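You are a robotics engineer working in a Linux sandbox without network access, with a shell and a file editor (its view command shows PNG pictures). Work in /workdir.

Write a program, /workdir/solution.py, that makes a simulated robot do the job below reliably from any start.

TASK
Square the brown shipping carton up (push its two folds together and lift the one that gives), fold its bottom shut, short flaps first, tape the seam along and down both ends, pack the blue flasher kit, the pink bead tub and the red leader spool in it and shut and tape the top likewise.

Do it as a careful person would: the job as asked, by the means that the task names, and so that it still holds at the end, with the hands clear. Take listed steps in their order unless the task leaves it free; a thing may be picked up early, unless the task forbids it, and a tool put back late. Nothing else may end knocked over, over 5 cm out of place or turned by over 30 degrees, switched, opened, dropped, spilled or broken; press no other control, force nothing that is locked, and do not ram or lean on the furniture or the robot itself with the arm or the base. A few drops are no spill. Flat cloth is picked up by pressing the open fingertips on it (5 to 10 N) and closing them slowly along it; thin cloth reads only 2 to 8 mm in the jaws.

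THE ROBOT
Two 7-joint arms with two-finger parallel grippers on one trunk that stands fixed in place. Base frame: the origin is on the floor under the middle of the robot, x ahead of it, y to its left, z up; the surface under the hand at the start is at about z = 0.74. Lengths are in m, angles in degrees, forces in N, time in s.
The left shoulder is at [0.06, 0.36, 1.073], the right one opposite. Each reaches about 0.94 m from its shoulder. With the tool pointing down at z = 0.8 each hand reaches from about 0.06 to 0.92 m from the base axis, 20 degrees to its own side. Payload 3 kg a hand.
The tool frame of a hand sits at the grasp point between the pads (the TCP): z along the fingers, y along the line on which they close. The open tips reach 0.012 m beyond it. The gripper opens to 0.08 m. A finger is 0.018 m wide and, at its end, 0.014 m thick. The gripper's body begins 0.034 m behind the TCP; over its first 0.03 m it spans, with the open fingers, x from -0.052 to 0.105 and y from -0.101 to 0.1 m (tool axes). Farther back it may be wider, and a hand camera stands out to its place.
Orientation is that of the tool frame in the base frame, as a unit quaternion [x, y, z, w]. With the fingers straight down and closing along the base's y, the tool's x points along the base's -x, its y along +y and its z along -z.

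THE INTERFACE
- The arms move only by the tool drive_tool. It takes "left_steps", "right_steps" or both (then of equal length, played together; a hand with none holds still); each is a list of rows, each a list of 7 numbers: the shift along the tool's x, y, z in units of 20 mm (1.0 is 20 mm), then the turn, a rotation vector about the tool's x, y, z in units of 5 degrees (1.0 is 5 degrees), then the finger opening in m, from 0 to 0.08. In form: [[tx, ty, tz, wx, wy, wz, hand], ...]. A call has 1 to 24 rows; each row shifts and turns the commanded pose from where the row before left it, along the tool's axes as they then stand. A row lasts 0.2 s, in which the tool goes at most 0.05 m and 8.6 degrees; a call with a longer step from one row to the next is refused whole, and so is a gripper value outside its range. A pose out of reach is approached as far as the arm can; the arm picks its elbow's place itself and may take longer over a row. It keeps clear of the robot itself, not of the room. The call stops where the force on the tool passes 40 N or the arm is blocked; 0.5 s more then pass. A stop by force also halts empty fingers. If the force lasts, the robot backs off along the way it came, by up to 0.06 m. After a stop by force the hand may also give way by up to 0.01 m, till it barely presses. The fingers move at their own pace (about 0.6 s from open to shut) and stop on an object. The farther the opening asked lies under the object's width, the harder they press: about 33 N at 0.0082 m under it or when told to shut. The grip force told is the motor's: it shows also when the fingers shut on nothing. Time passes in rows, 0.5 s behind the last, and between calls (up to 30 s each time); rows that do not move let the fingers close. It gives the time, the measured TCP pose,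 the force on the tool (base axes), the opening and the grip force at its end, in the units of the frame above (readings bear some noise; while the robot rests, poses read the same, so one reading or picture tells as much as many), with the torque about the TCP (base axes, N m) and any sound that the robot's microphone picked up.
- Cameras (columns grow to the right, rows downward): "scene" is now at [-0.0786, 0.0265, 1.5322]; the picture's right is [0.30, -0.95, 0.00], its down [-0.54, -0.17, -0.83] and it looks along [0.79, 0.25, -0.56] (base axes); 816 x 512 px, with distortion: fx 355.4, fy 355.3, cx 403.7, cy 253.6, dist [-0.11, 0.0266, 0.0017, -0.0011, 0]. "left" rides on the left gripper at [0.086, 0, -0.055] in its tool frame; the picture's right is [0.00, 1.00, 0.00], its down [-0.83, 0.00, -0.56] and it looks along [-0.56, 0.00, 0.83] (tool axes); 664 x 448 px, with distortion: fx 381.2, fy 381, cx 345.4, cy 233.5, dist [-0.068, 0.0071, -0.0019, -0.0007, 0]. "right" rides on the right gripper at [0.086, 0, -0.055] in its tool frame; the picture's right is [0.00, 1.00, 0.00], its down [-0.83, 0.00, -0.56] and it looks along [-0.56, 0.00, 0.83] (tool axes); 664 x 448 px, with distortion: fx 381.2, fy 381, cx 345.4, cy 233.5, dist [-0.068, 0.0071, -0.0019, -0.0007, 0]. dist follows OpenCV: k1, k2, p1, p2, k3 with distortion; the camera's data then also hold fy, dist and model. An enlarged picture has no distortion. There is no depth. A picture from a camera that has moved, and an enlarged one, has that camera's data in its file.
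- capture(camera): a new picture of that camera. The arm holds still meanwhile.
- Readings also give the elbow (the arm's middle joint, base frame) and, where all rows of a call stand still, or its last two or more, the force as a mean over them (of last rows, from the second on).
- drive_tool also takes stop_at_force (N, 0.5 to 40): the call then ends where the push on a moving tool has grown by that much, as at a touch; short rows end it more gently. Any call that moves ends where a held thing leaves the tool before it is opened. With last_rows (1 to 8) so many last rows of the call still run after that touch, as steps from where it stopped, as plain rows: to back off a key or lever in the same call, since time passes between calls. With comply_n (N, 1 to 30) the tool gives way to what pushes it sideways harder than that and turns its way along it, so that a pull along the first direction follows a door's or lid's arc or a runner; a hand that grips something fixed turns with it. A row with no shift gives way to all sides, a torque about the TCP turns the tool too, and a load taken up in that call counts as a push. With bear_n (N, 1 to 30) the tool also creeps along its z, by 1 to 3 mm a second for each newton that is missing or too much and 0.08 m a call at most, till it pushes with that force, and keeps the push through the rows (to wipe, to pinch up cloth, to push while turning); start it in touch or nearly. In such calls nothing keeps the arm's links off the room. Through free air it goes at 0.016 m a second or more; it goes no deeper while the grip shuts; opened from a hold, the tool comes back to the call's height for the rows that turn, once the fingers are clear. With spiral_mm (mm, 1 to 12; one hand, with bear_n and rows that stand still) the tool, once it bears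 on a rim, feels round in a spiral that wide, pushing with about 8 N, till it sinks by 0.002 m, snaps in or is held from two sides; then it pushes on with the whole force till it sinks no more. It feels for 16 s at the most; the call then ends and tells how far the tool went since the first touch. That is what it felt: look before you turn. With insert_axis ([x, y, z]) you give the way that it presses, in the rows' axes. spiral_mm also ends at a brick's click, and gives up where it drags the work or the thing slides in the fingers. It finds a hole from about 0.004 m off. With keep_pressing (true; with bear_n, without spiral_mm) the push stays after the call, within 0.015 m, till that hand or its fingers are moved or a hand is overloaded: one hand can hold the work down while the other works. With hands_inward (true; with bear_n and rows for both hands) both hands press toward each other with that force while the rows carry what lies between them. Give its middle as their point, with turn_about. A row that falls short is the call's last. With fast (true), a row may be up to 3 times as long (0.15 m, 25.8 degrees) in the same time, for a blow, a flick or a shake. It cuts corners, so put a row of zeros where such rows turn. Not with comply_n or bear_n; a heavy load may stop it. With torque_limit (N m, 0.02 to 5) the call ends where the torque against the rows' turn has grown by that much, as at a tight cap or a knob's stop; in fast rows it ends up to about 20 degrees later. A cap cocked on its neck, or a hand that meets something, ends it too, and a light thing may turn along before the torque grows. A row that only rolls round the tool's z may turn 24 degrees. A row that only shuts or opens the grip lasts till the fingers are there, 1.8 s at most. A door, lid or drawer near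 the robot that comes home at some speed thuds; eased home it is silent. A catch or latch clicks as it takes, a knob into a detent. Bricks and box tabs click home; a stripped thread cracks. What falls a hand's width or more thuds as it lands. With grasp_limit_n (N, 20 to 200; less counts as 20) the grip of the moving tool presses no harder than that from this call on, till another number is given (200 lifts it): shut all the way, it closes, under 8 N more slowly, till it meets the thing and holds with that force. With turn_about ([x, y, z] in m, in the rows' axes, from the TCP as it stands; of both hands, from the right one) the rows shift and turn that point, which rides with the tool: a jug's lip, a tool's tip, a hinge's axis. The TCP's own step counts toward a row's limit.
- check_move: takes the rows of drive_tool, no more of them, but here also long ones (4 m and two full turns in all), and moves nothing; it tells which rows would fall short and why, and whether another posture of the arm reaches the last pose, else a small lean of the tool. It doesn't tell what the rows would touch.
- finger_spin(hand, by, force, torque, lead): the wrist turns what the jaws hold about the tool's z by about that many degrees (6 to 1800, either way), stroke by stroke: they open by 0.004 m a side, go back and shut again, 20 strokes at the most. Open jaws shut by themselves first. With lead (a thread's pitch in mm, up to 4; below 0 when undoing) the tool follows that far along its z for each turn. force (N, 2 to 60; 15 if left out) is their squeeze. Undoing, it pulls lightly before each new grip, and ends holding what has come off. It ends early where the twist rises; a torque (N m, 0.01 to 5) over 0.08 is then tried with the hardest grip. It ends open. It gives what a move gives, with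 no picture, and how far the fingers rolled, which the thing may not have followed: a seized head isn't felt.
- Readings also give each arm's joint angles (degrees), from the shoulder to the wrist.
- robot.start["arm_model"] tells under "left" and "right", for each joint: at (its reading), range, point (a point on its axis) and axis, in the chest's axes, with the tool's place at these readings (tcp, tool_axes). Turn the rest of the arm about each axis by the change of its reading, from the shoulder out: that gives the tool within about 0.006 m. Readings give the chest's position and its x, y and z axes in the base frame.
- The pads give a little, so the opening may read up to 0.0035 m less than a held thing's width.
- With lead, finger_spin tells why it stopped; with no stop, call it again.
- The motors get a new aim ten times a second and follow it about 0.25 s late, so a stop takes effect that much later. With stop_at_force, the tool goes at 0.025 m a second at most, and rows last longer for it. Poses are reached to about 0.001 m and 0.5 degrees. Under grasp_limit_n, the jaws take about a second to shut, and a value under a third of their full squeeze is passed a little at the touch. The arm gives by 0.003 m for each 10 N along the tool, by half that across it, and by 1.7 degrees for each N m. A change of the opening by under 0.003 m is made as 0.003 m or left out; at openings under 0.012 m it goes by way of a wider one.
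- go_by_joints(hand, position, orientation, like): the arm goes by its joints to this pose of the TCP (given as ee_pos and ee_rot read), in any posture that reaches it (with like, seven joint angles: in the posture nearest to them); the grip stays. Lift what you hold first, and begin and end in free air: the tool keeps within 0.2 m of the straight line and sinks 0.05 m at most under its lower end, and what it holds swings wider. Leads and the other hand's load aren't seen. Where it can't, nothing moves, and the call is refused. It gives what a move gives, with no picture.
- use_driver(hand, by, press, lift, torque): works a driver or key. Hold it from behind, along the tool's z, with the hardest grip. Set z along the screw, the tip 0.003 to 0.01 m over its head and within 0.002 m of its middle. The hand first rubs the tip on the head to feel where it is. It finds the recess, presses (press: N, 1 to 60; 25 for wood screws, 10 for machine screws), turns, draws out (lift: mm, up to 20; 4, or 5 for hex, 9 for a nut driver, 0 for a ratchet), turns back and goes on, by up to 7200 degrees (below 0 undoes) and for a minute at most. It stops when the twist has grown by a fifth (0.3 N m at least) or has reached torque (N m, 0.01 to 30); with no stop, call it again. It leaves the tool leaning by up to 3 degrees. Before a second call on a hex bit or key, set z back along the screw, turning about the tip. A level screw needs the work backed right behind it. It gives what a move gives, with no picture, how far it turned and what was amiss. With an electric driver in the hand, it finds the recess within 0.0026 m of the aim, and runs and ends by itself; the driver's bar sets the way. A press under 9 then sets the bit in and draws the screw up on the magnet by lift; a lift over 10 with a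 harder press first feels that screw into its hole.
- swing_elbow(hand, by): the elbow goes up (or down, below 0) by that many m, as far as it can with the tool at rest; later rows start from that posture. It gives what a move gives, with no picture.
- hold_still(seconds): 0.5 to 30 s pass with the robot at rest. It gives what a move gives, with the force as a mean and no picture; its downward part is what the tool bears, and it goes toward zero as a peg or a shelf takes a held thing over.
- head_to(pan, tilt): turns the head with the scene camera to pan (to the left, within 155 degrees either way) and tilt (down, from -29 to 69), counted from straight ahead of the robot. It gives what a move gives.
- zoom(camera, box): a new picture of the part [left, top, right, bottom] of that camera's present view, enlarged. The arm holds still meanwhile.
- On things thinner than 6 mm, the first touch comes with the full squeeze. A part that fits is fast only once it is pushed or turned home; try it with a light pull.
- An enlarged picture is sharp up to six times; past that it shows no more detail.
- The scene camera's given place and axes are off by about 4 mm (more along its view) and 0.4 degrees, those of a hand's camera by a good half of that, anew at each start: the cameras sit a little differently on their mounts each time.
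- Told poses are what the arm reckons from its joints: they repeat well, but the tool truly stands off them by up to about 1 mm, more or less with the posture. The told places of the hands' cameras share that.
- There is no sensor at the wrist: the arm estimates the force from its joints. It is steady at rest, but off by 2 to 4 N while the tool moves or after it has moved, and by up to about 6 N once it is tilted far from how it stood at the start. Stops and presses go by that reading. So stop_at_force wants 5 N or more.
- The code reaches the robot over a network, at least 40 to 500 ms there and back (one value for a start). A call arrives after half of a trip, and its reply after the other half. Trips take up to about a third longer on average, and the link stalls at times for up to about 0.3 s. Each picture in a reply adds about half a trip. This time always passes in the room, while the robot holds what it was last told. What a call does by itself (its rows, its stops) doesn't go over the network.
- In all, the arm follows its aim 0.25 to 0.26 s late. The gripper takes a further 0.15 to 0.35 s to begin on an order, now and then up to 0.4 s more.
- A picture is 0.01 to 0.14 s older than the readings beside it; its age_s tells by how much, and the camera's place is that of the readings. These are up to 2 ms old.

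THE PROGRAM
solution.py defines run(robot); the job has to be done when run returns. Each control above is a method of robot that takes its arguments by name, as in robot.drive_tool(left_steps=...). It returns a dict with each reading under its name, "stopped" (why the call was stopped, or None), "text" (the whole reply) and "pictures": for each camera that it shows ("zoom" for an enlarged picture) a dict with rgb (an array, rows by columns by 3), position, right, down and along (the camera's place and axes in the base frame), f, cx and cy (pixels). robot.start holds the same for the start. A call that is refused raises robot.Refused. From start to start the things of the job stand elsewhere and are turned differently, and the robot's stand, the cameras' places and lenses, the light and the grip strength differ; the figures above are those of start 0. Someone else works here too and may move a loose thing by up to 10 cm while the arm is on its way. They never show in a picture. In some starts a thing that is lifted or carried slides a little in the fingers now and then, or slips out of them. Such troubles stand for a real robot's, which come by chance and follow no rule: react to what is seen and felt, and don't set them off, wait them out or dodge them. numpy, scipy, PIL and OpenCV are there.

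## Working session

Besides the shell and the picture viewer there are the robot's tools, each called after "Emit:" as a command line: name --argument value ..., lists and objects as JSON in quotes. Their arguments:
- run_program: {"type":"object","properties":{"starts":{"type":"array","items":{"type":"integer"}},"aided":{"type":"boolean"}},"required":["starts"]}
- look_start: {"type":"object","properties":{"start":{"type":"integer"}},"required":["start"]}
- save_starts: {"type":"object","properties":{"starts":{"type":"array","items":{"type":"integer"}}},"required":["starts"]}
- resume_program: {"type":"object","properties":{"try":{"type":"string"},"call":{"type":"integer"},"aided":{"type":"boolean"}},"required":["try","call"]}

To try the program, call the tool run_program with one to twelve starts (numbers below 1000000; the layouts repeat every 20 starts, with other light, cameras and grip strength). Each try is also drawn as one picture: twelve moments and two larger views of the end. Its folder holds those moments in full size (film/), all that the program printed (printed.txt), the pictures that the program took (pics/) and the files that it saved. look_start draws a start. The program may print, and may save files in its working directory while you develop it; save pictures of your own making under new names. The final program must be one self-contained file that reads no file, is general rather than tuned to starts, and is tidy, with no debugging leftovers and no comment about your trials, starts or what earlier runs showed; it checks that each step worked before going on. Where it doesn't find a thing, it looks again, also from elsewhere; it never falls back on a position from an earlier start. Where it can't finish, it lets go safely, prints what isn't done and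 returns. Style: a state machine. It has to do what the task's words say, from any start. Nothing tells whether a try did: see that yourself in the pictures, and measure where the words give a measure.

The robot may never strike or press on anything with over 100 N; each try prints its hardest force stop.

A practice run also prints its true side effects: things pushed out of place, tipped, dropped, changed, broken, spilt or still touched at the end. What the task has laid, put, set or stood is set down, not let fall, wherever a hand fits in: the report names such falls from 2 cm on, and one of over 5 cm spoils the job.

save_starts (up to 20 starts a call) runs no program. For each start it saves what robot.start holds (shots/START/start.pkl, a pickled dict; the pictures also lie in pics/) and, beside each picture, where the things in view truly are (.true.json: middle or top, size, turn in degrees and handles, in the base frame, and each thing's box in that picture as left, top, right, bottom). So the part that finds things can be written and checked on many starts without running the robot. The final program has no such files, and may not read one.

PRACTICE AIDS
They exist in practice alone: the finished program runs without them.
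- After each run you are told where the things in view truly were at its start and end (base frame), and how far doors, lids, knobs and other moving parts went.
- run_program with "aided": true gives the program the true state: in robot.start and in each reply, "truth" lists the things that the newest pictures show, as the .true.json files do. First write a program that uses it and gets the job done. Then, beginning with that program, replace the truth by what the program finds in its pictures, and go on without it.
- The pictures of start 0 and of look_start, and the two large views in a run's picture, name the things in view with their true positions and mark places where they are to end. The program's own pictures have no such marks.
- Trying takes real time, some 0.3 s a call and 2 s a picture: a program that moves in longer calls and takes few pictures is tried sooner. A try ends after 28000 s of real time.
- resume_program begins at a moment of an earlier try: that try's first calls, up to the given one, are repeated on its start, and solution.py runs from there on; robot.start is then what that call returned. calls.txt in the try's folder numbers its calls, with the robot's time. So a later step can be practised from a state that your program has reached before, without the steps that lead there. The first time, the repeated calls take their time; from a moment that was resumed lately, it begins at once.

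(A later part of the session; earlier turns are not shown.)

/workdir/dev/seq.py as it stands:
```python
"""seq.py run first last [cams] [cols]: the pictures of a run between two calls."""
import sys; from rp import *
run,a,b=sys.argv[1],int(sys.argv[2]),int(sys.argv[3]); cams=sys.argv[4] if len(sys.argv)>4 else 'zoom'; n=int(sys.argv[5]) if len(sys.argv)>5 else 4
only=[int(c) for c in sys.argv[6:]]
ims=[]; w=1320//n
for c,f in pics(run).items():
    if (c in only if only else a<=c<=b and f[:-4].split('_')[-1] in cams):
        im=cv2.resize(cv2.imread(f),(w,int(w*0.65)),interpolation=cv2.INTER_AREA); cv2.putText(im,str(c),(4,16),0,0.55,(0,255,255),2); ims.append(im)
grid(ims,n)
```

Emit:
run_program --starts '[41,42,45,46,47,49]'

```text
start 41: the program ran to its end; ended at 970 s after 475 calls; force stops 0; side effects: none; picture: runs/097_start41/film.png
truly, at the start (base frame, m): brown shipping carton middle [0.445, -0.05, 0.742], turned -98.0 degrees; blue flasher kit middle [0.637, 0.155, 0.755], turned -96.0 degrees; brown shipping carton inside top [0.401, -0.044, 0.818], turned -98.0 degrees; pink bead tub middle [0.511, 0.186, 0.757], turned -106.0 degrees; red leader spool middle [0.403, 0.175, 0.756], turned -90.0 degrees; brown shipping carton back top flap middle [0.512, -0.211, 0.751], turned to 0.0 degrees (shut 90.0, open 0.0); red tape gun middle [0.54, -0.391, 0.769], turned 10.0 degrees; brown shipping carton front top flap middle [0.533, -0.063, 0.742], turned to 0.0 degrees (shut 90.0, open 0.0); carton leaflet middle [0.861, -0.102, 0.873], turned -100.0 degrees; brown shipping carton back wall middle [0.424, -0.199, 0.751], turned to 178.0 degrees (shut 90.0, open 0.0); brown shipping carton left top flap middle [0.534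, -0.028, 0.748], turned to 0.0 degrees (shut 90.0, open 0.0); brown shipping carton left wall middle [0.45, -0.016, 0.748], turned to 2.0 degrees (shut 90.0, open 0.0); brown shipping carton back bottom flap middle [0.336, -0.186, 0.751], turned to 0.0 degrees (shut 90.0, open 0.0); brown shipping carton left bottom flap middle [0.366, -0.004, 0.748], turned to 0.0 degrees (shut 90.0, open 0.0); brown shipping carton front bottom flap middle [0.357, -0.038, 0.742], turned to 0.0 degrees (shut 90.0, open 0.0)
truly, at the end (base frame, m): brown shipping carton middle [0.511, -0.18, 0.792], turned -88.0 degrees; blue flasher kit middle [0.437, -0.179, 0.759], turned 2.0 degrees; brown shipping carton inside top [0.435, -0.182, 0.748], turned -88.0 degrees; pink bead tub middle [0.405, -0.184, 0.791], turned -101.0 degrees; red leader spool middle [0.415, 0.009, 0.768], turned 91.0 degrees; brown shipping carton left top flap middle [0.431, -0.07, 0.877], turned to -0.0 degrees (shut 90.0, open 0.0); brown shipping carton left wall middle [0.431, -0.07, 0.792], turned to 90.0 degrees (shut 90.0, open 0.0); brown shipping carton back top flap middle [0.329, -0.186, 0.868], turned to -49.9 degrees (shut 90.0, open 0.0); brown shipping carton right top flap middle [0.438, -0.294, 0.877], turned to 0.0 degrees (shut 90.0, open 0.0); brown shipping carton front top flap middle [0.541, -0.179, 0.868], turned to -49.9 degrees (shut 90.0, open 0.0); brown shipping carton left bottom flap middle [0.432, -0.109, 0.746], turned to 89.9 degrees (shut 90.0, open 0.0); brown shipping carton back wall middle [0.358, -0.185, 0.792], turned to 90.0 degrees (shut 90.0, open 0.0)
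truly, parts that move: brown shipping carton back top flap turns from 90 (shut) to 0 (open) degrees: 0 at the start, -88 to 2.4 on the way, -49.9 at the end; brown shipping carton front top flap turns from 90 (shut) to 0 (open) degrees: 0 at the start, -87.9 to 2.2 on the way, -49.9 at the end; brown shipping carton back wall turns from 90 (shut) to 0 (open) degrees: 178 at the start, 45 to 178 on the way, 90 at the end; brown shipping carton left top flap turns from 90 (shut) to 0 (open) degrees: 0 at the start, 0 to 0 on the way, -0 at the end; brown shipping carton left wall turns from 90 (shut) to 0 (open) degrees: 2 at the start, 2 to 135 on the way, 90 at the end; brown shipping carton back bottom flap turns from 90 (shut) to 0 (open) degrees: 0 at the start, 0 to 90.3 on the way, 90.2 at the end; brown shipping carton left bottom flap turns from 90 (shut) to 0 (open) degrees: 0 at the start, 0 to 107.5 on the way, 89.9 at the end; brown shipping carton front bottom flap turns from 90 (shut) to 0 (open) degrees: 0 at the start, 0 to 90.3 on the way, 90.2 at the end
tape: stopped in row 4 (right hand): the held thing left the tool; the commanded pose is now the measured one
pack: stopped in row 11 (left hand): the held thing left the tool; the commanded pose is now the measured one
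Giving up: pack keeps failing
Giving up: the carton stands too near the tape gun's place
Not done: pack the red leader spool; fold the top shut; tape the top; put the tape gun back

start 42: the program ran to its end; ended at 1026 s after 459 calls; force stops 0; side effects: none; picture: runs/097_start42/film.png
truly, at the start (base frame, m): brown shipping carton middle [0.551, 0.004, 0.742], turned -111.0 degrees; blue flasher kit middle [0.703, 0.173, 0.755], turned 100.0 degrees; brown shipping carton inside top [0.509, 0.02, 0.818], turned -111.0 degrees; pink bead tub middle [0.57, 0.24, 0.757], turned -69.0 degrees; red leader spool middle [0.484, 0.23, 0.756], turned -95.0 degrees; brown shipping carton back wall middle [0.496, -0.136, 0.751], turned to 178.0 degrees (shut 90.0, open 0.0); brown shipping carton back bottom flap middle [0.414, -0.104, 0.751], turned to 0.0 degrees (shut 90.0, open 0.0); brown shipping carton back top flap middle [0.579, -0.168, 0.751], turned to 0.0 degrees (shut 90.0, open 0.0); brown shipping carton left wall middle [0.564, 0.036, 0.748], turned to 2.0 degrees (shut 90.0, open 0.0); brown shipping carton front bottom flap middle [0.468, 0.036, 0.742], turned to 0.0 degrees (shut 90.0, open 0.0); brown shipping carton front top flap middle [0.634, -0.029, 0.742], turned to 0.0 degrees (shut 90.0, open 0.0); brown shipping carton left bottom flap middle [0.484, 0.067, 0.748], turned to 0.0 degrees (shut 90.0, open 0.0); brown shipping carton left top flap middle [0.643, 0.006, 0.748], turned to 0.0 degrees (shut 90.0, open 0.0); red tape gun middle [0.57, -0.35, 0.769], turned 7.0 degrees
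truly, at the end (base frame, m): brown shipping carton middle [0.538, -0.078, 0.792], turned -90.0 degrees; red tape gun middle [0.572, -0.349, 0.769], turned 7.0 degrees; brown shipping carton right top flap middle [0.461, -0.154, 0.839], turned to 90.0 degrees (shut 90.0, open 0.0); brown shipping carton right wall middle [0.462, -0.192, 0.792], turned to 88.7 degrees (shut 90.0, open 0.0); brown shipping carton left top flap middle [0.462, -0.007, 0.839], turned to 90.0 degrees (shut 90.0, open 0.0); brown shipping carton front top flap middle [0.5, -0.079, 0.843], turned to 90.3 degrees (shut 90.0, open 0.0); brown shipping carton left wall middle [0.461, 0.031, 0.792], turned to 88.7 degrees (shut 90.0, open 0.0); brown shipping carton back top flap middle [0.423, -0.082, 0.843], turned to 90.3 degrees (shut 90.0, open 0.0); brown shipping carton back wall middle [0.385, -0.082, 0.792], turned to 91.3 degrees (shut 90.0, open 0.0); brown shipping carton back bottom flap middle [0.423, -0.082, 0.742], turned to 90.0 degrees (shut 90.0, open 0.0)
truly, parts that move: brown shipping carton back wall turns from 90 (shut) to 0 (open) degrees: 178 at the start, 45 to 178 on the way, 91.3 at the end; brown shipping carton back bottom flap turns from 90 (shut) to 0 (open) degrees: 0 at the start, 0 to 90.3 on the way, 90 at the end; brown shipping carton back top flap turns from 90 (shut) to 0 (open) degrees: 0 at the start, -87.3 to 90.3 on the way, 90.3 at the end; brown shipping carton left wall turns from 90 (shut) to 0 (open) degrees: 2 at the start, 2 to 135 on the way, 88.7 at the end; brown shipping carton front bottom flap turns from 90 (shut) to 0 (open) degrees: 0 at the start, 0 to 90.3 on the way, 90 at the end; brown shipping carton front top flap turns from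 90 (shut) to 0 (open) degrees: 0 at the start, -85.7 to 90.3 on the way, 90.3 at the end; brown shipping carton left bottom flap turns from 90 (shut) to 0 (open) degrees: 0 at the start, 0 to 108.5 on the way, 89.7 at the end; brown shipping carton left top flap turns from 90 (shut) to 0 (open) degrees: 0 at the start, 0 to 107.8 on the way, 90 at the end
The carton is packed and taped.

start 45: the program ran to its end; ended at 995 s after 455 calls; force stops 0; side effects: none; picture: runs/097_start45/film.png
truly, at the start (base frame, m): brown shipping carton middle [0.52, 0.004, 0.742], turned -93.0 degrees; blue flasher kit middle [0.695, 0.196, 0.755], turned 153.0 degrees; brown shipping carton inside top [0.475, 0.007, 0.818], turned -93.0 degrees; pink bead tub middle [0.58, 0.211, 0.757], turned -99.0 degrees; red leader spool middle [0.451, 0.189, 0.756], turned -83.0 degrees; brown shipping carton back top flap middle [0.599, -0.151, 0.751], turned to 0.0 degrees (shut 90.0, open 0.0); brown shipping carton back wall middle [0.51, -0.145, 0.751], turned to 178.0 degrees (shut 90.0, open 0.0); red tape gun middle [0.575, -0.359, 0.769], turned 4.0 degrees; carton leaflet middle [0.868, -0.16, 0.873], turned -85.0 degrees; brown shipping carton back bottom flap middle [0.422, -0.14, 0.751], turned to 0.0 degrees (shut 90.0, open 0.0); brown shipping carton front top flap middle [0.608, -0.001, 0.742], turned to 0.0 degrees (shut 90.0, open 0.0); brown shipping carton left top flap middle [0.606, 0.034, 0.748], turned to 0.0 degrees (shut 90.0, open 0.0); brown shipping carton left wall middle [0.522, 0.039, 0.748], turned to 2.0 degrees (shut 90.0, open 0.0); brown shipping carton front bottom flap middle [0.431, 0.01, 0.742], turned to 0.0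 degrees (shut 90.0, open 0.0); brown shipping carton left bottom flap middle [0.437, 0.044, 0.748], turned to 0.0 degrees (shut 90.0, open 0.0)
truly, at the end (base frame, m): brown shipping carton middle [0.538, -0.087, 0.792], turned -90.0 degrees; red tape gun middle [0.576, -0.358, 0.769], turned 5.0 degrees; brown shipping carton right top flap middle [0.461, -0.161, 0.839], turned to 90.0 degrees (shut 90.0, open 0.0); brown shipping carton right wall middle [0.461, -0.199, 0.792], turned to 90.0 degrees (shut 90.0, open 0.0); brown shipping carton left top flap middle [0.461, -0.014, 0.839], turned to 90.0 degrees (shut 90.0, open 0.0); brown shipping carton front top flap middle [0.5, -0.087, 0.843], turned to 90.3 degrees (shut 90.0, open 0.0); brown shipping carton back top flap middle [0.422, -0.087, 0.843], turned to 90.3 degrees (shut 90.0, open 0.0); brown shipping carton left wall middle [0.461, 0.025, 0.792], turned to 90.0 degrees (shut 90.0, open 0.0); brown shipping carton back wall middle [0.384, -0.087, 0.792], turned to 90.0 degrees (shut 90.0, open 0.0); brown shipping carton back bottom flap middle [0.422, -0.087, 0.742], turned to 90.0 degrees (shut 90.0, open 0.0); orange club t-shirt middle [0.789, -0.586, 0.779], its own corners (two of the hem, then the upper outer ends) [[0.693, -0.601, 0.746], [0.782, -0.619, 0.746], [0.862, -0.649, 0.745], [0.753, -0.504, 0.745]], the middle of its top edge [0.888, -0.549, 0.755], 21% lying open
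truly, parts that move: brown shipping carton back top flap turns from 90 (shut) to 0 (open) degrees: 0 at the start, -87.6 to 90.3 on the way, 90.3 at the end; brown shipping carton back wall turns from 90 (shut) to 0 (open) degrees: 178 at the start, 45.6 to 178 on the way, 90 at the end; brown shipping carton back bottom flap turns from 90 (shut) to 0 (open) degrees: 0 at the start, 0 to 90.3 on the way, 90 at the end; brown shipping carton front top flap turns from 90 (shut) to 0 (open) degrees: 0 at the start, -88.2 to 90.3 on the way, 90.3 at the end; brown shipping carton left top flap turns from 90 (shut) to 0 (open) degrees: 0 at the start, 0 to 110.7 on the way, 90 at the end; brown shipping carton left wall turns from 90 (shut) to 0 (open) degrees: 2 at the start, 2 to 134.4 on the way, 90 at the end; brown shipping carton front bottom flap turns from 90 (shut) to 0 (open) degrees: 0 at the start, 0 to 90.3 on the way, 90 at the end; brown shipping carton left bottom flap turns from 90 (shut) to 0 (open) degrees: 0 at the start, 0 to 110.4 on the way, 89.7 at the end
The carton is packed and taped.

start 46: the program ran to its end; ended at 985 s after 457 calls; force stops 0; side effects: none; picture: runs/097_start46/film.png
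truly, at the start (base frame, m): brown shipping carton middle [0.565, -0.046, 0.742], turned -83.0 degrees; blue flasher kit middle [0.658, 0.241, 0.755], turned -80.0 degrees; brown shipping carton inside top [0.521, -0.051, 0.818], turned -83.0 degrees; pink bead tub middle [0.589, 0.123, 0.757], turned -71.0 degrees; red leader spool middle [0.471, 0.184, 0.756], turned -94.0 degrees; brown shipping carton back bottom flap middle [0.496, -0.206, 0.751], turned to 0.0 degrees (shut 90.0, open 0.0); brown shipping carton back wall middle [0.584, -0.194, 0.751], turned to 178.0 degrees (shut 90.0, open 0.0); brown shipping carton front bottom flap middle [0.477, -0.057, 0.742], turned to 0.0 degrees (shut 90.0, open 0.0); brown shipping carton left bottom flap middle [0.477, -0.022, 0.748], turned to 0.0 degrees (shut 90.0, open 0.0); brown shipping carton left wall middle [0.561, -0.011, 0.748], turned to 2.0 degrees (shut 90.0, open 0.0); brown shipping carton back top flap middle [0.673, -0.183, 0.751], turned to 0.0 degrees (shut 90.0, open 0.0); brown shipping carton front top flap middle [0.654, -0.034, 0.742], turned to 0.0 degrees (shut 90.0, open 0.0); brown shipping carton left top flap middle [0.645, 0.0, 0.748], turned to 0.0 degrees (shut 90.0, open 0.0); red tape gun middle [0.567, -0.396, 0.769], turned 11.0 degrees; carton leaflet middle [0.887, -0.023, 0.873], turned -102.0 degrees
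truly, at the end (base frame, m): brown shipping carton middle [0.541, -0.126, 0.792], turned -90.0 degrees; red tape gun middle [0.567, -0.397, 0.769], turned 11.0 degrees; brown shipping carton right top flap middle [0.464, -0.2, 0.839], turned to 90.0 degrees (shut 90.0, open 0.0); brown shipping carton right wall middle [0.464, -0.238, 0.792], turned to 89.9 degrees (shut 90.0, open 0.0); brown shipping carton left top flap middle [0.464, -0.052, 0.839], turned to 90.0 degrees (shut 90.0, open 0.0); brown shipping carton front top flap middle [0.503, -0.126, 0.843], turned to 90.3 degrees (shut 90.0, open 0.0); brown shipping carton left wall middle [0.464, -0.014, 0.792], turned to 89.9 degrees (shut 90.0, open 0.0); brown shipping carton back top flap middle [0.426, -0.126, 0.843], turned to 90.3 degrees (shut 90.0, open 0.0); brown shipping carton back wall middle [0.387, -0.126, 0.792], turned to 90.1 degrees (shut 90.0, open 0.0)
truly, parts that move: brown shipping carton back bottom flap turns from 90 (shut) to 0 (open) degrees: 0 at the start, 0 to 90.3 on the way, 90 at the end; brown shipping carton back wall turns from 90 (shut) to 0 (open) degrees: 178 at the start, 45 to 178 on the way, 90.1 at the end; brown shipping carton front bottom flap turns from 90 (shut) to 0 (open) degrees: 0 at the start, 0 to 90.3 on the way, 90 at the end; brown shipping carton left bottom flap turns from 90 (shut) to 0 (open) degrees: 0 at the start, 0 to 110.8 on the way, 89.7 at the end; brown shipping carton left wall turns from 90 (shut) to 0 (open) degrees: 2 at the start, 2 to 135 on the way, 89.9 at the end; brown shipping carton back top flap turns from 90 (shut) to 0 (open) degrees: 0 at the start, -89.1 to 90.3 on the way, 90.3 at the end; brown shipping carton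 front top flap turns from 90 (shut) to 0 (open) degrees: 0 at the start, -89.4 to 90.3 on the way, 90.3 at the end; brown shipping carton left top flap turns from 90 (shut) to 0 (open) degrees: 0 at the start, 0 to 106.1 on the way, 90 at the end
The carton is packed and taped.

start 47: the program ran to its end; ended at 1026 s after 471 calls; force stops 0; side effects: none; picture: runs/097_start47/film.png
truly, at the start (base frame, m): brown shipping carton middle [0.566, 0.053, 0.742], turned -97.0 degrees; blue flasher kit middle [0.745, 0.254, 0.755], turned 178.0 degrees; brown shipping carton inside top [0.522, 0.058, 0.818], turned -97.0 degrees; pink bead tub middle [0.63, 0.285, 0.757], turned -80.0 degrees; red leader spool middle [0.513, 0.234, 0.756], turned -96.0 degrees; brown shipping carton back wall middle [0.549, -0.096, 0.751], turned to 178.0 degrees (shut 90.0, open 0.0); brown shipping carton back bottom flap middle [0.461, -0.086, 0.751], turned to 0.0 degrees (shut 90.0, open 0.0); brown shipping carton back top flap middle [0.637, -0.107, 0.751], turned to 0.0 degrees (shut 90.0, open 0.0); brown shipping carton front bottom flap middle [0.478, 0.063, 0.742], turned to 0.0 degrees (shut 90.0, open 0.0); brown shipping carton left wall middle [0.571, 0.088, 0.748], turned to 2.0 degrees (shut 90.0, open 0.0); brown shipping carton left bottom flap middle [0.486, 0.097, 0.748], turned to 0.0 degrees (shut 90.0, open 0.0); brown shipping carton front top flap middle [0.655, 0.042, 0.742], turned to 0.0 degrees (shut 90.0, open 0.0); brown shipping carton left top flap middle [0.655, 0.078, 0.748], turned to 0.0 degrees (shut 90.0, open 0.0); red tape gun middle [0.624, -0.322, 0.769], turned 11.0 degrees
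truly, at the end (base frame, m): brown shipping carton middle [0.589, -0.052, 0.792], turned -90.0 degrees; red tape gun middle [0.626, -0.321, 0.769], turned 11.0 degrees; brown shipping carton right top flap middle [0.512, -0.125, 0.839], turned to 90.0 degrees (shut 90.0, open 0.0); brown shipping carton right wall middle [0.511, -0.163, 0.792], turned to 89.9 degrees (shut 90.0, open 0.0); brown shipping carton left top flap middle [0.512, 0.022, 0.839], turned to 90.0 degrees (shut 90.0, open 0.0); brown shipping carton front top flap middle [0.55, -0.052, 0.843], turned to 90.2 degrees (shut 90.0, open 0.0); brown shipping carton left wall middle [0.512, 0.06, 0.792], turned to 89.9 degrees (shut 90.0, open 0.0); brown shipping carton back top flap middle [0.473, -0.052, 0.843], turned to 90.3 degrees (shut 90.0, open 0.0); brown shipping carton back wall middle [0.435, -0.051, 0.792], turned to 90.1 degrees (shut 90.0, open 0.0); orange club t-shirt middle [0.839, -0.536, 0.779], its own corners (two of the hem, then the upper outer ends) [[0.743, -0.551, 0.746], [0.832, -0.569, 0.746], [0.912, -0.599, 0.745], [0.803, -0.454, 0.745]], the middle of its top edge [0.938, -0.499, 0.755], 21% lying open; brown shipping carton back bottom flap middle [0.473, -0.052, 0.742], turned to 90.0 degrees (shut 90.0, open 0.0)
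truly, parts that move: brown shipping carton back wall turns from 90 (shut) to 0 (open) degrees: 178 at the start, 45 to 178 on the way, 90.1 at the end; brown shipping carton back bottom flap turns from 90 (shut) to 0 (open) degrees: 0 at the start, 0 to 90.3 on the way, 90 at the end; brown shipping carton back top flap turns from 90 (shut) to 0 (open) degrees: 0 at the start, -88.4 to 90.3 on the way, 90.3 at the end; brown shipping carton front bottom flap turns from 90 (shut) to 0 (open) degrees: 0 at the start, -0.1 to 90.3 on the way, 90 at the end; brown shipping carton left wall turns from 90 (shut) to 0 (open) degrees: 2 at the start, 2 to 135 on the way, 89.9 at the end; brown shipping carton left bottom flap turns from 90 (shut) to 0 (open) degrees: 0 at the start, 0 to 108.6 on the way, 89.7 at the end; brown shipping carton front top flap turns from 90 (shut) to 0 (open) degrees: 0 at the start, -88.8 to 90.3 on the way, 90.2 at the end; brown shipping carton left top flap turns from 90 (shut) to 0 (open) degrees: 0 at the start, 0 to 110.6 on the way, 90 at the end
pack: the thing is no longer where it was
The carton is packed and taped.

start 49: the program ran to its end; ended at 1077 s after 495 calls; force stops 0; side effects: none; picture: runs/097_start49/film.png
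truly, at the start (base frame, m): brown shipping carton middle [0.438, -0.003, 0.742], turned -94.0 degrees; blue flasher kit middle [0.59, 0.212, 0.755], turned -160.0 degrees; brown shipping carton inside top [0.393, 0.0, 0.818], turned -94.0 degrees; pink bead tub middle [0.455, 0.214, 0.757], turned -91.0 degrees; red leader spool middle [0.362, 0.245, 0.756], turned -86.0 degrees; carton leaflet middle [0.814, -0.107, 0.873], turned -105.0 degrees; brown shipping carton back top flap middle [0.517, -0.158, 0.751], turned to 0.0 degrees (shut 90.0, open 0.0); brown shipping carton front top flap middle [0.527, -0.008, 0.742], turned to 0.0 degrees (shut 90.0, open 0.0); brown shipping carton left top flap middle [0.525, 0.027, 0.748], turned to 0.0 degrees (shut 90.0, open 0.0); brown shipping carton back wall middle [0.429, -0.152, 0.751], turned to 178.0 degrees (shut 90.0, open 0.0); red tape gun middle [0.48, -0.342, 0.769], turned 13.0 degrees; brown shipping carton left wall middle [0.44, 0.033, 0.748], turned to 2.0 degrees (shut 90.0, open 0.0); brown shipping carton back bottom flap middle [0.34, -0.147, 0.751], turned to 0.0 degrees (shut 90.0, open 0.0); brown shipping carton front bottom flap middle [0.349, 0.003, 0.742], turned to 0.0 degrees (shut 90.0, open 0.0); brown shipping carton left bottom flap middle [0.355, 0.038, 0.748], turned to 0.0 degrees (shut 90.0, open 0.0)
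truly, at the end (base frame, m): brown shipping carton middle [0.528, -0.07, 0.792], turned -90.0 degrees; red tape gun middle [0.482, -0.342, 0.769], turned 13.0 degrees; brown shipping carton right top flap middle [0.452, -0.144, 0.839], turned to 90.0 degrees (shut 90.0, open 0.0); brown shipping carton right wall middle [0.452, -0.182, 0.792], turned to 89.9 degrees (shut 90.0, open 0.0); brown shipping carton left top flap middle [0.451, 0.003, 0.839], turned to 90.0 degrees (shut 90.0, open 0.0); brown shipping carton back top flap middle [0.413, -0.07, 0.843], turned to 90.3 degrees (shut 90.0, open 0.0); brown shipping carton front top flap middle [0.49, -0.07, 0.843], turned to 90.3 degrees (shut 90.0, open 0.0); brown shipping carton left wall middle [0.451, 0.042, 0.792], turned to 89.9 degrees (shut 90.0, open 0.0); brown shipping carton right bottom flap middle [0.452, -0.144, 0.745], turned to 89.7 degrees (shut 90.0, open 0.0); brown shipping carton back wall middle [0.375, -0.07, 0.792], turned to 90.1 degrees (shut 90.0, open 0.0); orange club t-shirt middle [0.689, -0.586, 0.779], its own corners (two of the hem, then the upper outer ends) [[0.592, -0.602, 0.746], [0.681, -0.619, 0.746], [0.762, -0.65, 0.745], [0.653, -0.505, 0.745]], the middle of its top edge [0.788, -0.549, 0.755], 21% lying open
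truly, parts that move: brown shipping carton back top flap turns from 90 (shut) to 0 (open) degrees: 0 at the start, -88.8 to 90.3 on the way, 90.3 at the end; brown shipping carton front top flap turns from 90 (shut) to 0 (open) degrees: 0 at the start, -89.4 to 90.3 on the way, 90.3 at the end; brown shipping carton left top flap turns from 90 (shut) to 0 (open) degrees: 0 at the start, 0 to 108.7 on the way, 90 at the end; brown shipping carton back wall turns from 90 (shut) to 0 (open) degrees: 178 at the start, 45 to 178 on the way, 90.1 at the end; brown shipping carton left wall turns from 90 (shut) to 0 (open) degrees: 2 at the start, 2 to 135 on the way, 89.9 at the end; brown shipping carton back bottom flap turns from 90 (shut) to 0 (open) degrees: 0 at the start, 0 to 90.3 on the way, 90 at the end; brown shipping carton front bottom flap turns from 90 (shut) to 0 (open) degrees: 0 at the start, -0.2 to 90.3 on the way, 90 at the end; brown shipping carton left bottom flap turns from 90 (shut) to 0 (open) degrees: 0 at the start, 0 to 110.9 on the way, 89.7 at the end
tape: stopped in row 4 (right hand): the held thing left the tool; the commanded pose is now the measured one
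pack: stopped in row 13 (left hand): the held thing left the tool; the commanded pose is now the measured one
The carton is packed and taped.
```

```bash
cd /workdir; awk 'NR>=318' runs/097_start41/calls.txt | awk '{printf "%s:%s ", $1, substr($4,1,5)} END{print ""}' | cut -c1-2200; cd dev; python3 seq.py 097_start41 325 480 zoom 4
```

```text
318:hold_ 319:drive 320:drive 321:drive 322:go_by 323:go_by 324:captu 325:captu 326:zoom 327:drive 328:captu 329:check 330:drive 331:drive 332:drive 333:drive 334:drive 335:drive 336:drive 337:drive 338:drive 339:drive 340:drive 341:drive 342:go_by 343:captu 344:captu 345:zoom 346:drive 347:captu 348:check 349:drive 350:drive 351:drive 352:drive 353:drive 354:drive 355:drive 356:drive 357:drive 358:drive 359:drive 360:go_by 361:captu 362:captu 363:zoom 364:drive 365:captu 366:check 367:drive 368:drive 369:drive 370:drive 371:drive 372:drive 373:drive 374:drive 375:drive 376:drive 377:drive 378:go_by 379:captu 380:captu 381:zoom 382:drive 383:captu 384:check 385:drive 386:drive 387:drive 388:drive 389:drive 390:drive 391:drive 392:drive 393:drive 394:drive 395:drive 396:drive 397:drive 398:drive 399:drive 400:drive 401:drive 402:go_by 403:captu 404:captu 405:zoom 406:drive 407:captu 408:check 409:drive 410:drive 411:drive 412:drive 413:drive 414:drive 415:drive 416:drive 417:drive 418:drive 419:drive 420:go_by 421:captu 422:captu 423:zoom 424:drive 425:captu 426:check 427:drive 428:drive 429:drive 430:drive 431:drive 432:drive 433:drive 434:drive 435:drive 436:drive 437:go_by 438:captu 439:captu 440:zoom 441:drive 442:captu 443:check 444:drive 445:drive 446:drive 447:drive 448:drive 449:drive 450:drive 451:drive 452:drive 453:drive 454:drive 455:go_by 456:captu 457:captu 458:zoom 459:drive 460:captu 461:check 462:drive 463:drive 464:drive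 465:drive 466:drive 467:drive 468:drive 469:drive 470:drive 471:drive 472:drive 473:drive 474:drive 475:drive 
```

View /tmp/a.png

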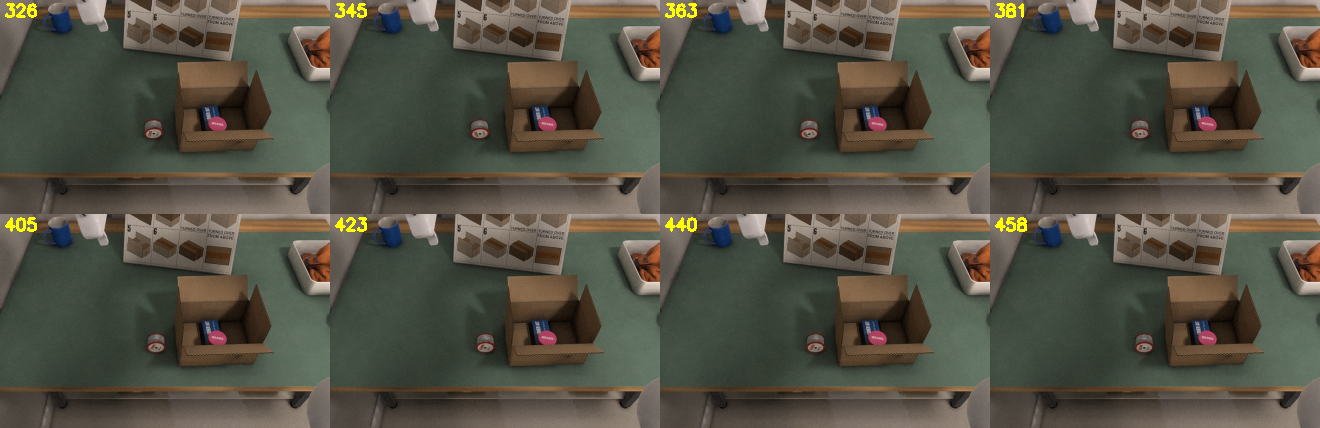

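```bash
cd /workdir; ls; wc -l src/*.py solution.py; cat mk.sh
```

```text
dev
lg.sh
mk.sh
pics
runs
shots
solution.py
src
src_gen_backup
start0
   292 src/a_motion.py
   427 src/b_vision.py
   442 src/c_skills.py
   397 src/d_job.py
   127 src/x_dev.py
  1558 solution.py
  3243 total
#!/bin/bash
# mk.sh final | mk.sh dev ['python lines'] [run_dir call]
cd /workdir; cat src/a_motion.py src/b_vision.py src/c_skills.py src/d_job.py > solution.py
if [ "$1" = dev ]; then cat src/x_dev.py >> solution.py; echo "$2" >> solution.py
  if [ -n "$3" ]; then echo "RESUME = '$(grep "^$4 " runs/$3/states.txt | tail -1 | cut -d' ' -f3)'" >> solution.py; fi
fi
python3 -c "
import ast;ast.parse(open('solution.py').read())"; python3 -m pyflakes solution.py 2>/dev/null | head
```

```bash
cd /workdir; cat src/d_job.py
```

```text
# ---------------------------------------------------------------- the job

class Bench:
    """Where each part of the job is done. It follows from the table's corner and from how far right the things to pack lie."""

    def __init__(self, front, right, things):
        y = np.clip(things - 0.28, -0.25, -0.11)
        work_y = max(y, np.interp(front, [0.295, 0.395], [-0.22, -0.16]))
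        self.flat = Place(spot(max(front + 0.15, 0.46), y), Y)
        self.work = Place(spot(max(front + 0.12, 0.45), work_y), Y)
        self.laid = Place(spot(max(front + 0.229, 0.579), work_y), Y)
        self.taping = Place(spot(np.interp(front, [0.245, 0.395], [0.42, 0.525]), np.interp(front, [0.345, 0.395], [-0.205, -0.18])),
                            heading(np.interp(front, [0.245, 0.395], [45, 28])))
        self.gun = Place(spot(max(front + 0.15, 0.4), max(min(y - 0.45, -0.61), right + 0.05)), heading(-20))
        self.lane = max(front + 0.16, 0.425)  # the x at which the gun passes between the robot and the things at the back
        self.spare = Place(spot(self.lane, max(-0.56, right + 0.14)), heading(-20))  # where a fallen gun is laid right


class Job:
    """A state machine. Each state looks whether its aim is reached; if so it names the next state, if not it acts and comes again."""

    MOST_VISITS = 9
    MOST_STRIPS = 3
    SLOTS = dict(zip(ITEMS, (-0.002, -0.03, 0.03)))  # across the carton; the round things go on top of the kit

    def __init__(self, robot):
        self.arms = Arms(robot)
        self.eyes = Eyes(self.arms)
        self.earlier = [View(camera, picture) for camera, picture in robot.start["pictures"].items()]
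        self.undone = ["square the carton up", "fold the bottom shut", "tape the bottom", *(f"pack the {name}" for name in ITEMS),
                       "fold the top shut", "tape the top", "put the tape gun back"]
        self.up = "bottom"         # the carton's side that is being shut
        self.strips = 0            # of tape on that side
        self.bench = self.gun = self.gun_home = None
        self.last_carton = None    # as it was last seen
        self.blocked = []          # the hand's axes in grasps that came down on something
        self.put_down = {}         # for each hand, how it gets rid of what it holds
        self.visits = Counter()
        self.retries = 0           # earlier visits to the present state

    def run(self):
        state = self.survey
        while state:
            key = state.__name__, self.up, sum(step.startswith("pack") for step in self.undone)
            self.retries = self.visits[key]
            self.visits[key] += 1
            try:
                if self.retries >= self.MOST_VISITS:
                    raise Stuck(f"{state.__name__} keeps failing")
                state = state()
            except Trouble as trouble:
                print(f"{state.__name__}: {trouble}")
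                self.let_go()
            except Stuck as reason:
                print(f"Giving up: {reason}")
                self.let_go()
                state = self.return_gun if self.gun_home and state != self.return_gun else None
        print("Not done: " + "; ".join(self.undone) if self.undone else "The carton is packed and taped.")

    # ------------------------------------------------------------ shared by the states

    def done(self, step):
        self.undone = [s for s in self.undone if s != step]

    def let_go(self):
        """Get the hands clear, an empty one first; a hand that holds something sets it down."""
        arms = self.arms
        for hand in filter(arms.holds, HANDS):
            with suppress(Trouble):
                arms.grip(hand, 0.0)  # fingers that have lost their thing now shut all the way
                arms.wait(0.7)
        loaded = [hand for hand in HANDS if arms.holds(hand)]
        self.withdraw([hand for hand in HANDS if hand not in loaded])
        for hand in loaded:
            with suppress(Trouble):
                self.eyes.stand_back(next(h for h in HANDS if h != hand))
                self.put_down[hand]()
            with suppress(Trouble):
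                if arms.holds(hand):
                    arms.move(hand, arms.shifted(hand, (TABLE + 0.02 - arms.aim[hand][0][2]) * Z), step=0.005, stop_at_force=8)
            self.withdraw([hand])

    def withdraw(self, hands):
        """Open the fingers a little if they are on something, and draw the hands back along them and up."""
        arms = self.arms
        for hand in hands:
            with suppress(Trouble):
                if arms.opening[hand] == 0 and arms.width(hand) > 0.0008:
                    arms.grip(hand, min(0.08, arms.width(hand) + 0.02))
                arms.move(hand, arms.shifted(hand, -0.03 * arms.aim[hand][1][:, 2]), step=0.015)
        arms.rise(hands)

    def carton(self, *stances):
        self.last_carton = self.eyes.find("carton", [CARTON[stance] for stance in stances or [self.up]])
        return self.last_carton

    def free(self, hand, pose):
        """Whether the hand can come down to a pose without touching the carton, and not in a way that was blocked before."""
        return (not comes_down_on(pose, self.last_carton.board) and not any(np.allclose(pose[1], R, atol=0.3) for R in self.blocked)
                and self.arms.reaches(hand, [raised(pose, 0.22), pose]))

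    @contextmanager
    def trying(self, pose):
        """Remember a grasp that is blocked, so that the next try takes another."""
        try:
            yield
        except Blocked:
            self.blocked.append(pose[1])
            raise
        self.blocked.clear()

    def draw_clear(self, hand, name, top, force):
        """Draw a thing away from the carton by its top, with the hand in whatever way fits beside the carton."""
        away = top - self.last_carton.place.at
        away = unit([max(away[0], 0), away[1], 0])
        for turn, camera in itertools.product((0, 15, -15, 35, -35, 60, -60, 90, -90), (1, -1)):
            toward = rot(Z, turn) @ -away
            R = tool(leaning(toward, 32), camera * toward)
            if self.free(hand, pose := (tip_on(R, top, Z), R)):
                with self.trying(pose):
                    return draw_away(self.arms, hand, pose, 0.08 * away, force)
        raise Stuck(f"the {name} lies where the hand does not get at it")

    def confirm(self, hand, seen, high, low):
        """Look at a thing from just above it, for someone may have moved it meanwhile; tells where it is."""
        self.arms.move(hand, high)
        descend(self.arms, hand, low)
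        now = sight(seen.model, [self.eyes.capture(hand, 3)], seen.pose)
        if now.fit < 0.55 or np.linalg.norm(now.place.at - seen.place.at) > 0.025:
            raise Trouble("the thing is no longer where it was")
        return now.place

    def find_gun(self):
        with suppress(Trouble):
            self.arms.go(right=over_gun(Place(self.gun(-0.03), self.gun.u), 0.24))
        views = [self.eyes.capture("right", 2)]
        if (seen := sight(GUN, views, [*self.gun.at[:2], azimuth(self.gun.u)])).fit < 0.7:
            seen = search([GUN, FLIPPED_GUN], views) or self.eyes.find("tape gun", [GUN, FLIPPED_GUN])
        self.gun = seen.place
        return seen

    def gun_lies(self, seen, place, distance, angle):
        """Whether the gun lies about there, right side up and clear of the carton."""
        return seen.model is GUN and seen.place.near(place, distance, angle) and not comes_down_on(gun_grasp(seen.place), self.last_carton.board)

    def pick_gun(self, seen, lift):
        self.gun = self.confirm("right", seen, over_gun(seen.place, 0.18), over_gun(seen.place, 0.085))
        self.gun_home = self.gun_home or self.gun
        self.put_down["right"] = partial(lay_gun, self.arms, self.gun, lift, self.gun)
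        take_gun(self.arms, self.gun, lift)

    def move_gun(self, seen, end):
        """Carry the gun just over the table, along its front edge; one that has fallen elsewhere is laid right first."""
        if not any(self.gun_lies(seen, place, 0.12, 35) for place in (self.gun_home or seen.place, self.bench.spare, self.bench.gun)):
            return self.right_gun(seen)
        self.pick_gun(seen, 0.015)
        via = Place(spot(self.bench.lane, np.clip(self.gun_home.at[1] - 0.015, *sorted((self.gun.at[1], end.at[1])))), heading(-10))
        lay_gun(self.arms, end, 0.015, via)
        self.gun = end

    def right_gun(self, seen):
        """Take the gun by its handle's end, so that it hangs and can be laid down on either side."""
        flipped = seen.model is FLIPPED_GUN
        for way in sorted((1, -1), key=lambda way: way * seen.place.u[0]):
            if self.free("right", pose := end_grasp(seen.place, flipped, way)):
                break
        else:
            roll = np.vstack(seen.model.bodies(seen.pose)[:1]).mean(0) * [1, 1, 0]
            return self.draw_clear("right", "tape gun", roll + (TABLE + 0.058) * Z, 12)
        with self.trying(pose):
            gun = self.confirm("right", seen, (seen.place(z=0.28), pose[1]), (seen.place(z=0.22), pose[1]))
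            descend(self.arms, "right", raised(end_grasp(gun, flipped, way), 0.06))
            clear = gun(GUN_ROLLER[0])[1] < self.last_carton.place.at[1] - 0.12
            self.put_down["right"] = partial(lay_hanging_gun, self.arms, self.bench.spare, -way if flipped else way, 0.1 if clear else 0.26)
            hang_gun(self.arms, gun, flipped, way)
        self.gun = self.bench.spare
        self.put_down["right"]()

    def look_inside(self, name, box, *across):
        """Look for a thing in the open carton, from one or more places across it."""
        views = []
        for w in across:
            self.arms.go(left=item_grasp(ITEMS[name][0], box(0, w), box.w * np.sign(self.SLOTS[name]), CARRY_HEIGHT + 0.03))
            views.append(self.eyes.capture("left", 2))
        return search_inside(ITEMS[name], views, box)

    def to_pack(self):
        return next((name for name in ITEMS if f"pack the {name}" in self.undone), None)

    # ------------------------------------------------------------ states

    def survey(self):
        self.eyes.mounts = dict.fromkeys(CAMERAS, np.zeros(6))
        self.eyes.calibrate(self.carton("lying"), self.earlier)
        corner = table_corner(self.eyes.views + self.earlier)
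        things = [self.eyes.find(name, models) for name, models in ITEMS.items()]
        self.gun = self.eyes.find("tape gun", [GUN]).place
        self.bench = Bench(*corner, min(np.vstack(seen.model.bodies(seen.pose))[:, 1].min() for seen in things))
        self.eyes.middle = self.bench.work.at
        return self.make_room

    def make_room(self):
        seen = self.find_gun()
        if self.gun_lies(seen, self.bench.gun, 0.03, 15):
            return self.draw_out
        self.move_gun(seen, self.bench.gun)
        return self.make_room

    def draw_out(self):
        flat = self.carton("lying").place
        if flat.near(self.bench.flat, 0.025, 8 if self.retries < 4 else 12):
            return self.open_up
        drag(self.arms, flat, self.bench.flat)
        return self.draw_out

    def open_up(self):
        seen = self.carton("lying")
        if seen.skew > 55:
            return self.square
        if seen.skew < 10 and not seen.place.near(self.bench.flat, 0.04, 12):
            return self.draw_out
        open_carton(self.arms, seen.place, seen.skew, (0, 0.0012, -0.0008)[self.retries % 3])
        return self.open_up

    def square(self):
        seen = self.carton("lying")
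        if abs(seen.skew - 90) < (2.5 if self.retries < 4 else 5):
            return self.stand_up
        if seen.skew <= 55:
            return self.open_up
        square_up(self.arms, seen.place, seen.skew, min(134, 124 + 2 * (90 - seen.skew)) if seen.skew < 90 else 76)
        return self.square

    def stand_up(self):
        seen = self.carton("lying", "bottom")
        if seen.model.stance == "bottom":
            self.done("square the carton up")
            return self.fold_short
        if abs(seen.skew - 90) > 5:
            return self.square
        tube, work = seen.place, self.bench.work
        tip_over(self.arms, tube(-0.135 * cos(seen.skew) / sin(seen.skew), -0.035, 0.135), tube.shifted(WALL / 2 + FLAP - 0.001),
                 work.shifted(-OUT_W), 90, 10)
        return self.stand_up

    def fold_short(self):
        seen = self.carton()
        fold_short_flaps(self.arms, seen.place, HINGE[self.up], seen.short_flaps)
        if min(self.carton().short_flaps) < 20:
            raise Trouble("a short flap did not stay folded")
        return self.fold_long

    def fold_long(self):
        seen = self.carton()
        if min(seen.long_flaps) > 38:
            self.done(f"fold the {self.up} shut")
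            return self.turn_for_tape
        if min(seen.long_flaps) < -30:
            raise_long_flaps(self.arms, seen.place, HINGE[self.up])
        else:
            fold_long_flaps(self.arms, seen.place, HINGE[self.up], seen.long_flaps)
        return self.fold_long

    def turn_for_tape(self):
        box = self.carton().place
        if box.near(self.bench.taping, 0.025, 7):
            return self.tape
        slide(self.arms, box, self.bench.taping, HINGE[self.up])
        return self.turn_for_tape

    def tape(self):
        box = self.carton().place
        if not box.near(self.bench.taping, 0.03, 9):
            return self.turn_for_tape
        seen = self.find_gun()
        if not self.gun_lies(seen, self.bench.gun, 0.08, 30):
            self.move_gun(seen, self.bench.gun)
            return self.tape
        self.pick_gun(seen, 0.24)
        self.put_down["right"] = partial(lay_gun, self.arms, self.gun, HINGE[self.up] + 0.225, self.gun)
        tape_seam(self.arms, box, HINGE[self.up], 5 * self.strips)
        self.strips += 1
        return self.lay_gun_aside

    def lay_gun_aside(self):
        if self.arms.holds("right"):
            self.gun = self.bench.gun
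            lay_gun(self.arms, self.gun, 0.24, self.gun)
        elif not self.gun_lies(seen := self.find_gun(), self.bench.gun, 0.04, 20):
            self.move_gun(seen, self.bench.gun)
        else:
            return self.turn_back
        return self.lay_gun_aside

    def turn_back(self):
        box, end = self.carton().place, self.bench.work
        if self.up == "top":
            end = Place(spot(end.at[0], max(end.at[1], self.gun_home.at[1] + 0.27)), Y)
        if box.near(end, 0.025, 7):
            return self.check_tape
        slide(self.arms, box, end, HINGE[self.up])
        return self.turn_back

    def check_tape(self):
        box = self.carton().place
        if max(tape_gaps(self.eyes.views, box, HINGE[self.up])) > 0.007:
            if self.strips >= self.MOST_STRIPS:
                raise Stuck("the tape does not stick all along")
            print(f"check_tape: the tape on the {self.up} has a gap")
            return self.turn_for_tape
        self.done(f"tape the {self.up}")
        self.strips = 0
        return self.lay_down if self.up == "bottom" else self.return_gun

    def lay_down(self):
        seen = self.carton("bottom", "side")
        if seen.model.stance == "side":
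            return self.set_upright
        tip_over(self.arms, seen.place(0, 0.055, 0.16), seen.place.shifted(-OUT_W), self.bench.laid, -90, -78)
        return self.lay_down

    def set_upright(self):
        seen = self.carton("side", "top")
        if seen.model.stance == "top":
            self.up = "top"
            return self.spread
        tip_over(self.arms, seen.place(0, 0.033, 0.135), seen.place.shifted(-WALL / 2 - BOARD / 2), self.bench.work.shifted(OUT_W), -90, -70)
        return self.set_upright

    def spread(self):
        seen = self.carton()
        if max(seen.long_flaps) < -35:
            return self.pack
        spread_long_flaps(self.arms, seen.place, HINGE["top"])
        return self.spread

    def pack(self):
        if not (name := self.to_pack()):
            return self.fold_short
        arms, box, slot = self.arms, self.carton().place, self.SLOTS[name]
        if not (seen := search(ITEMS[name], self.eyes.views)):
            if self.look_inside(name, box, slot):
                return self.pack_again
            seen = self.eyes.find(name, ITEMS[name])
        model, at = seen.model, seen.place.at
        arms.go(left=(at - 0.05 * X + 0.25 * Z, DOWN))
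        for toward in grasp_directions(seen, [*self.eyes.views, self.eyes.capture("left")]):
            if self.free("left", pose := item_grasp(model, at, toward)):
                break
        else:
            self.draw_clear("left", name, at + model.height * Z, 7)
            return self.pack
        with self.trying(pose):
            place = self.confirm("left", seen, (*raised(pose, 0.2), 0.08), raised(pose, 0.045))
            if model.stance != "upright":
                toward = place.u * np.sign(place.u @ toward)
            self.put_down["left"] = partial(lower_item, arms, model, place.at, toward)
            grasp(arms, "left", item_grasp(model, place.at, toward), ITEM_WIDTHS, 20)
        lower_item(arms, model, box(0, slot, 0.004), box.w * np.sign(slot))
        if self.look_inside(name, box, slot):
            self.done(f"pack the {name}")
        return self.pack

    def pack_again(self):
        """The thing has fallen into the carton: take it up and set it in its place, if the hand fits around it."""
        name, box = self.to_pack(), self.carton().place
        slot = self.SLOTS[name]
        if not (found := self.look_inside(name, box, slot - 0.04, slot + 0.04)):
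            return self.pack
        model, foot = found
        u, w = (foot - box.at) @ box.u, (foot - box.at) @ box.w
        print(f"pack: the {name} fell into the carton")
        if abs(u) < 0.022 and self.retries < 3:
            toward = box.w * np.sign(w if abs(w) > 0.012 else slot)
            pose = item_grasp(model, box(np.clip(u, -0.005, 0.005), w, foot[2] - TABLE), toward)
            self.put_down["left"] = partial(lower_item, self.arms, model, box(0, slot, 0.004), toward, 0.055)
            self.arms.go(left=(*raised(pose, 0.2), 0.08))
            descend(self.arms, "left", raised(pose, 0.04))
            grasp(self.arms, "left", pose, ITEM_WIDTHS, 20)
            self.put_down["left"]()
        self.done(f"pack the {name}")
        return self.pack

    def return_gun(self):
        if self.last_carton.place.at[1] < self.gun_home.at[1] + 0.24:
            raise Stuck("the carton stands too near the tape gun's place")
        seen = self.find_gun()
        if not self.gun_lies(seen, self.gun_home, 0.02, 10):
            self.move_gun(seen, self.gun_home)
            return self.return_gun
        self.done("put the tape gun back")
        self.arms.rise()
        return None


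def run(robot):
    Job(robot).run()
```

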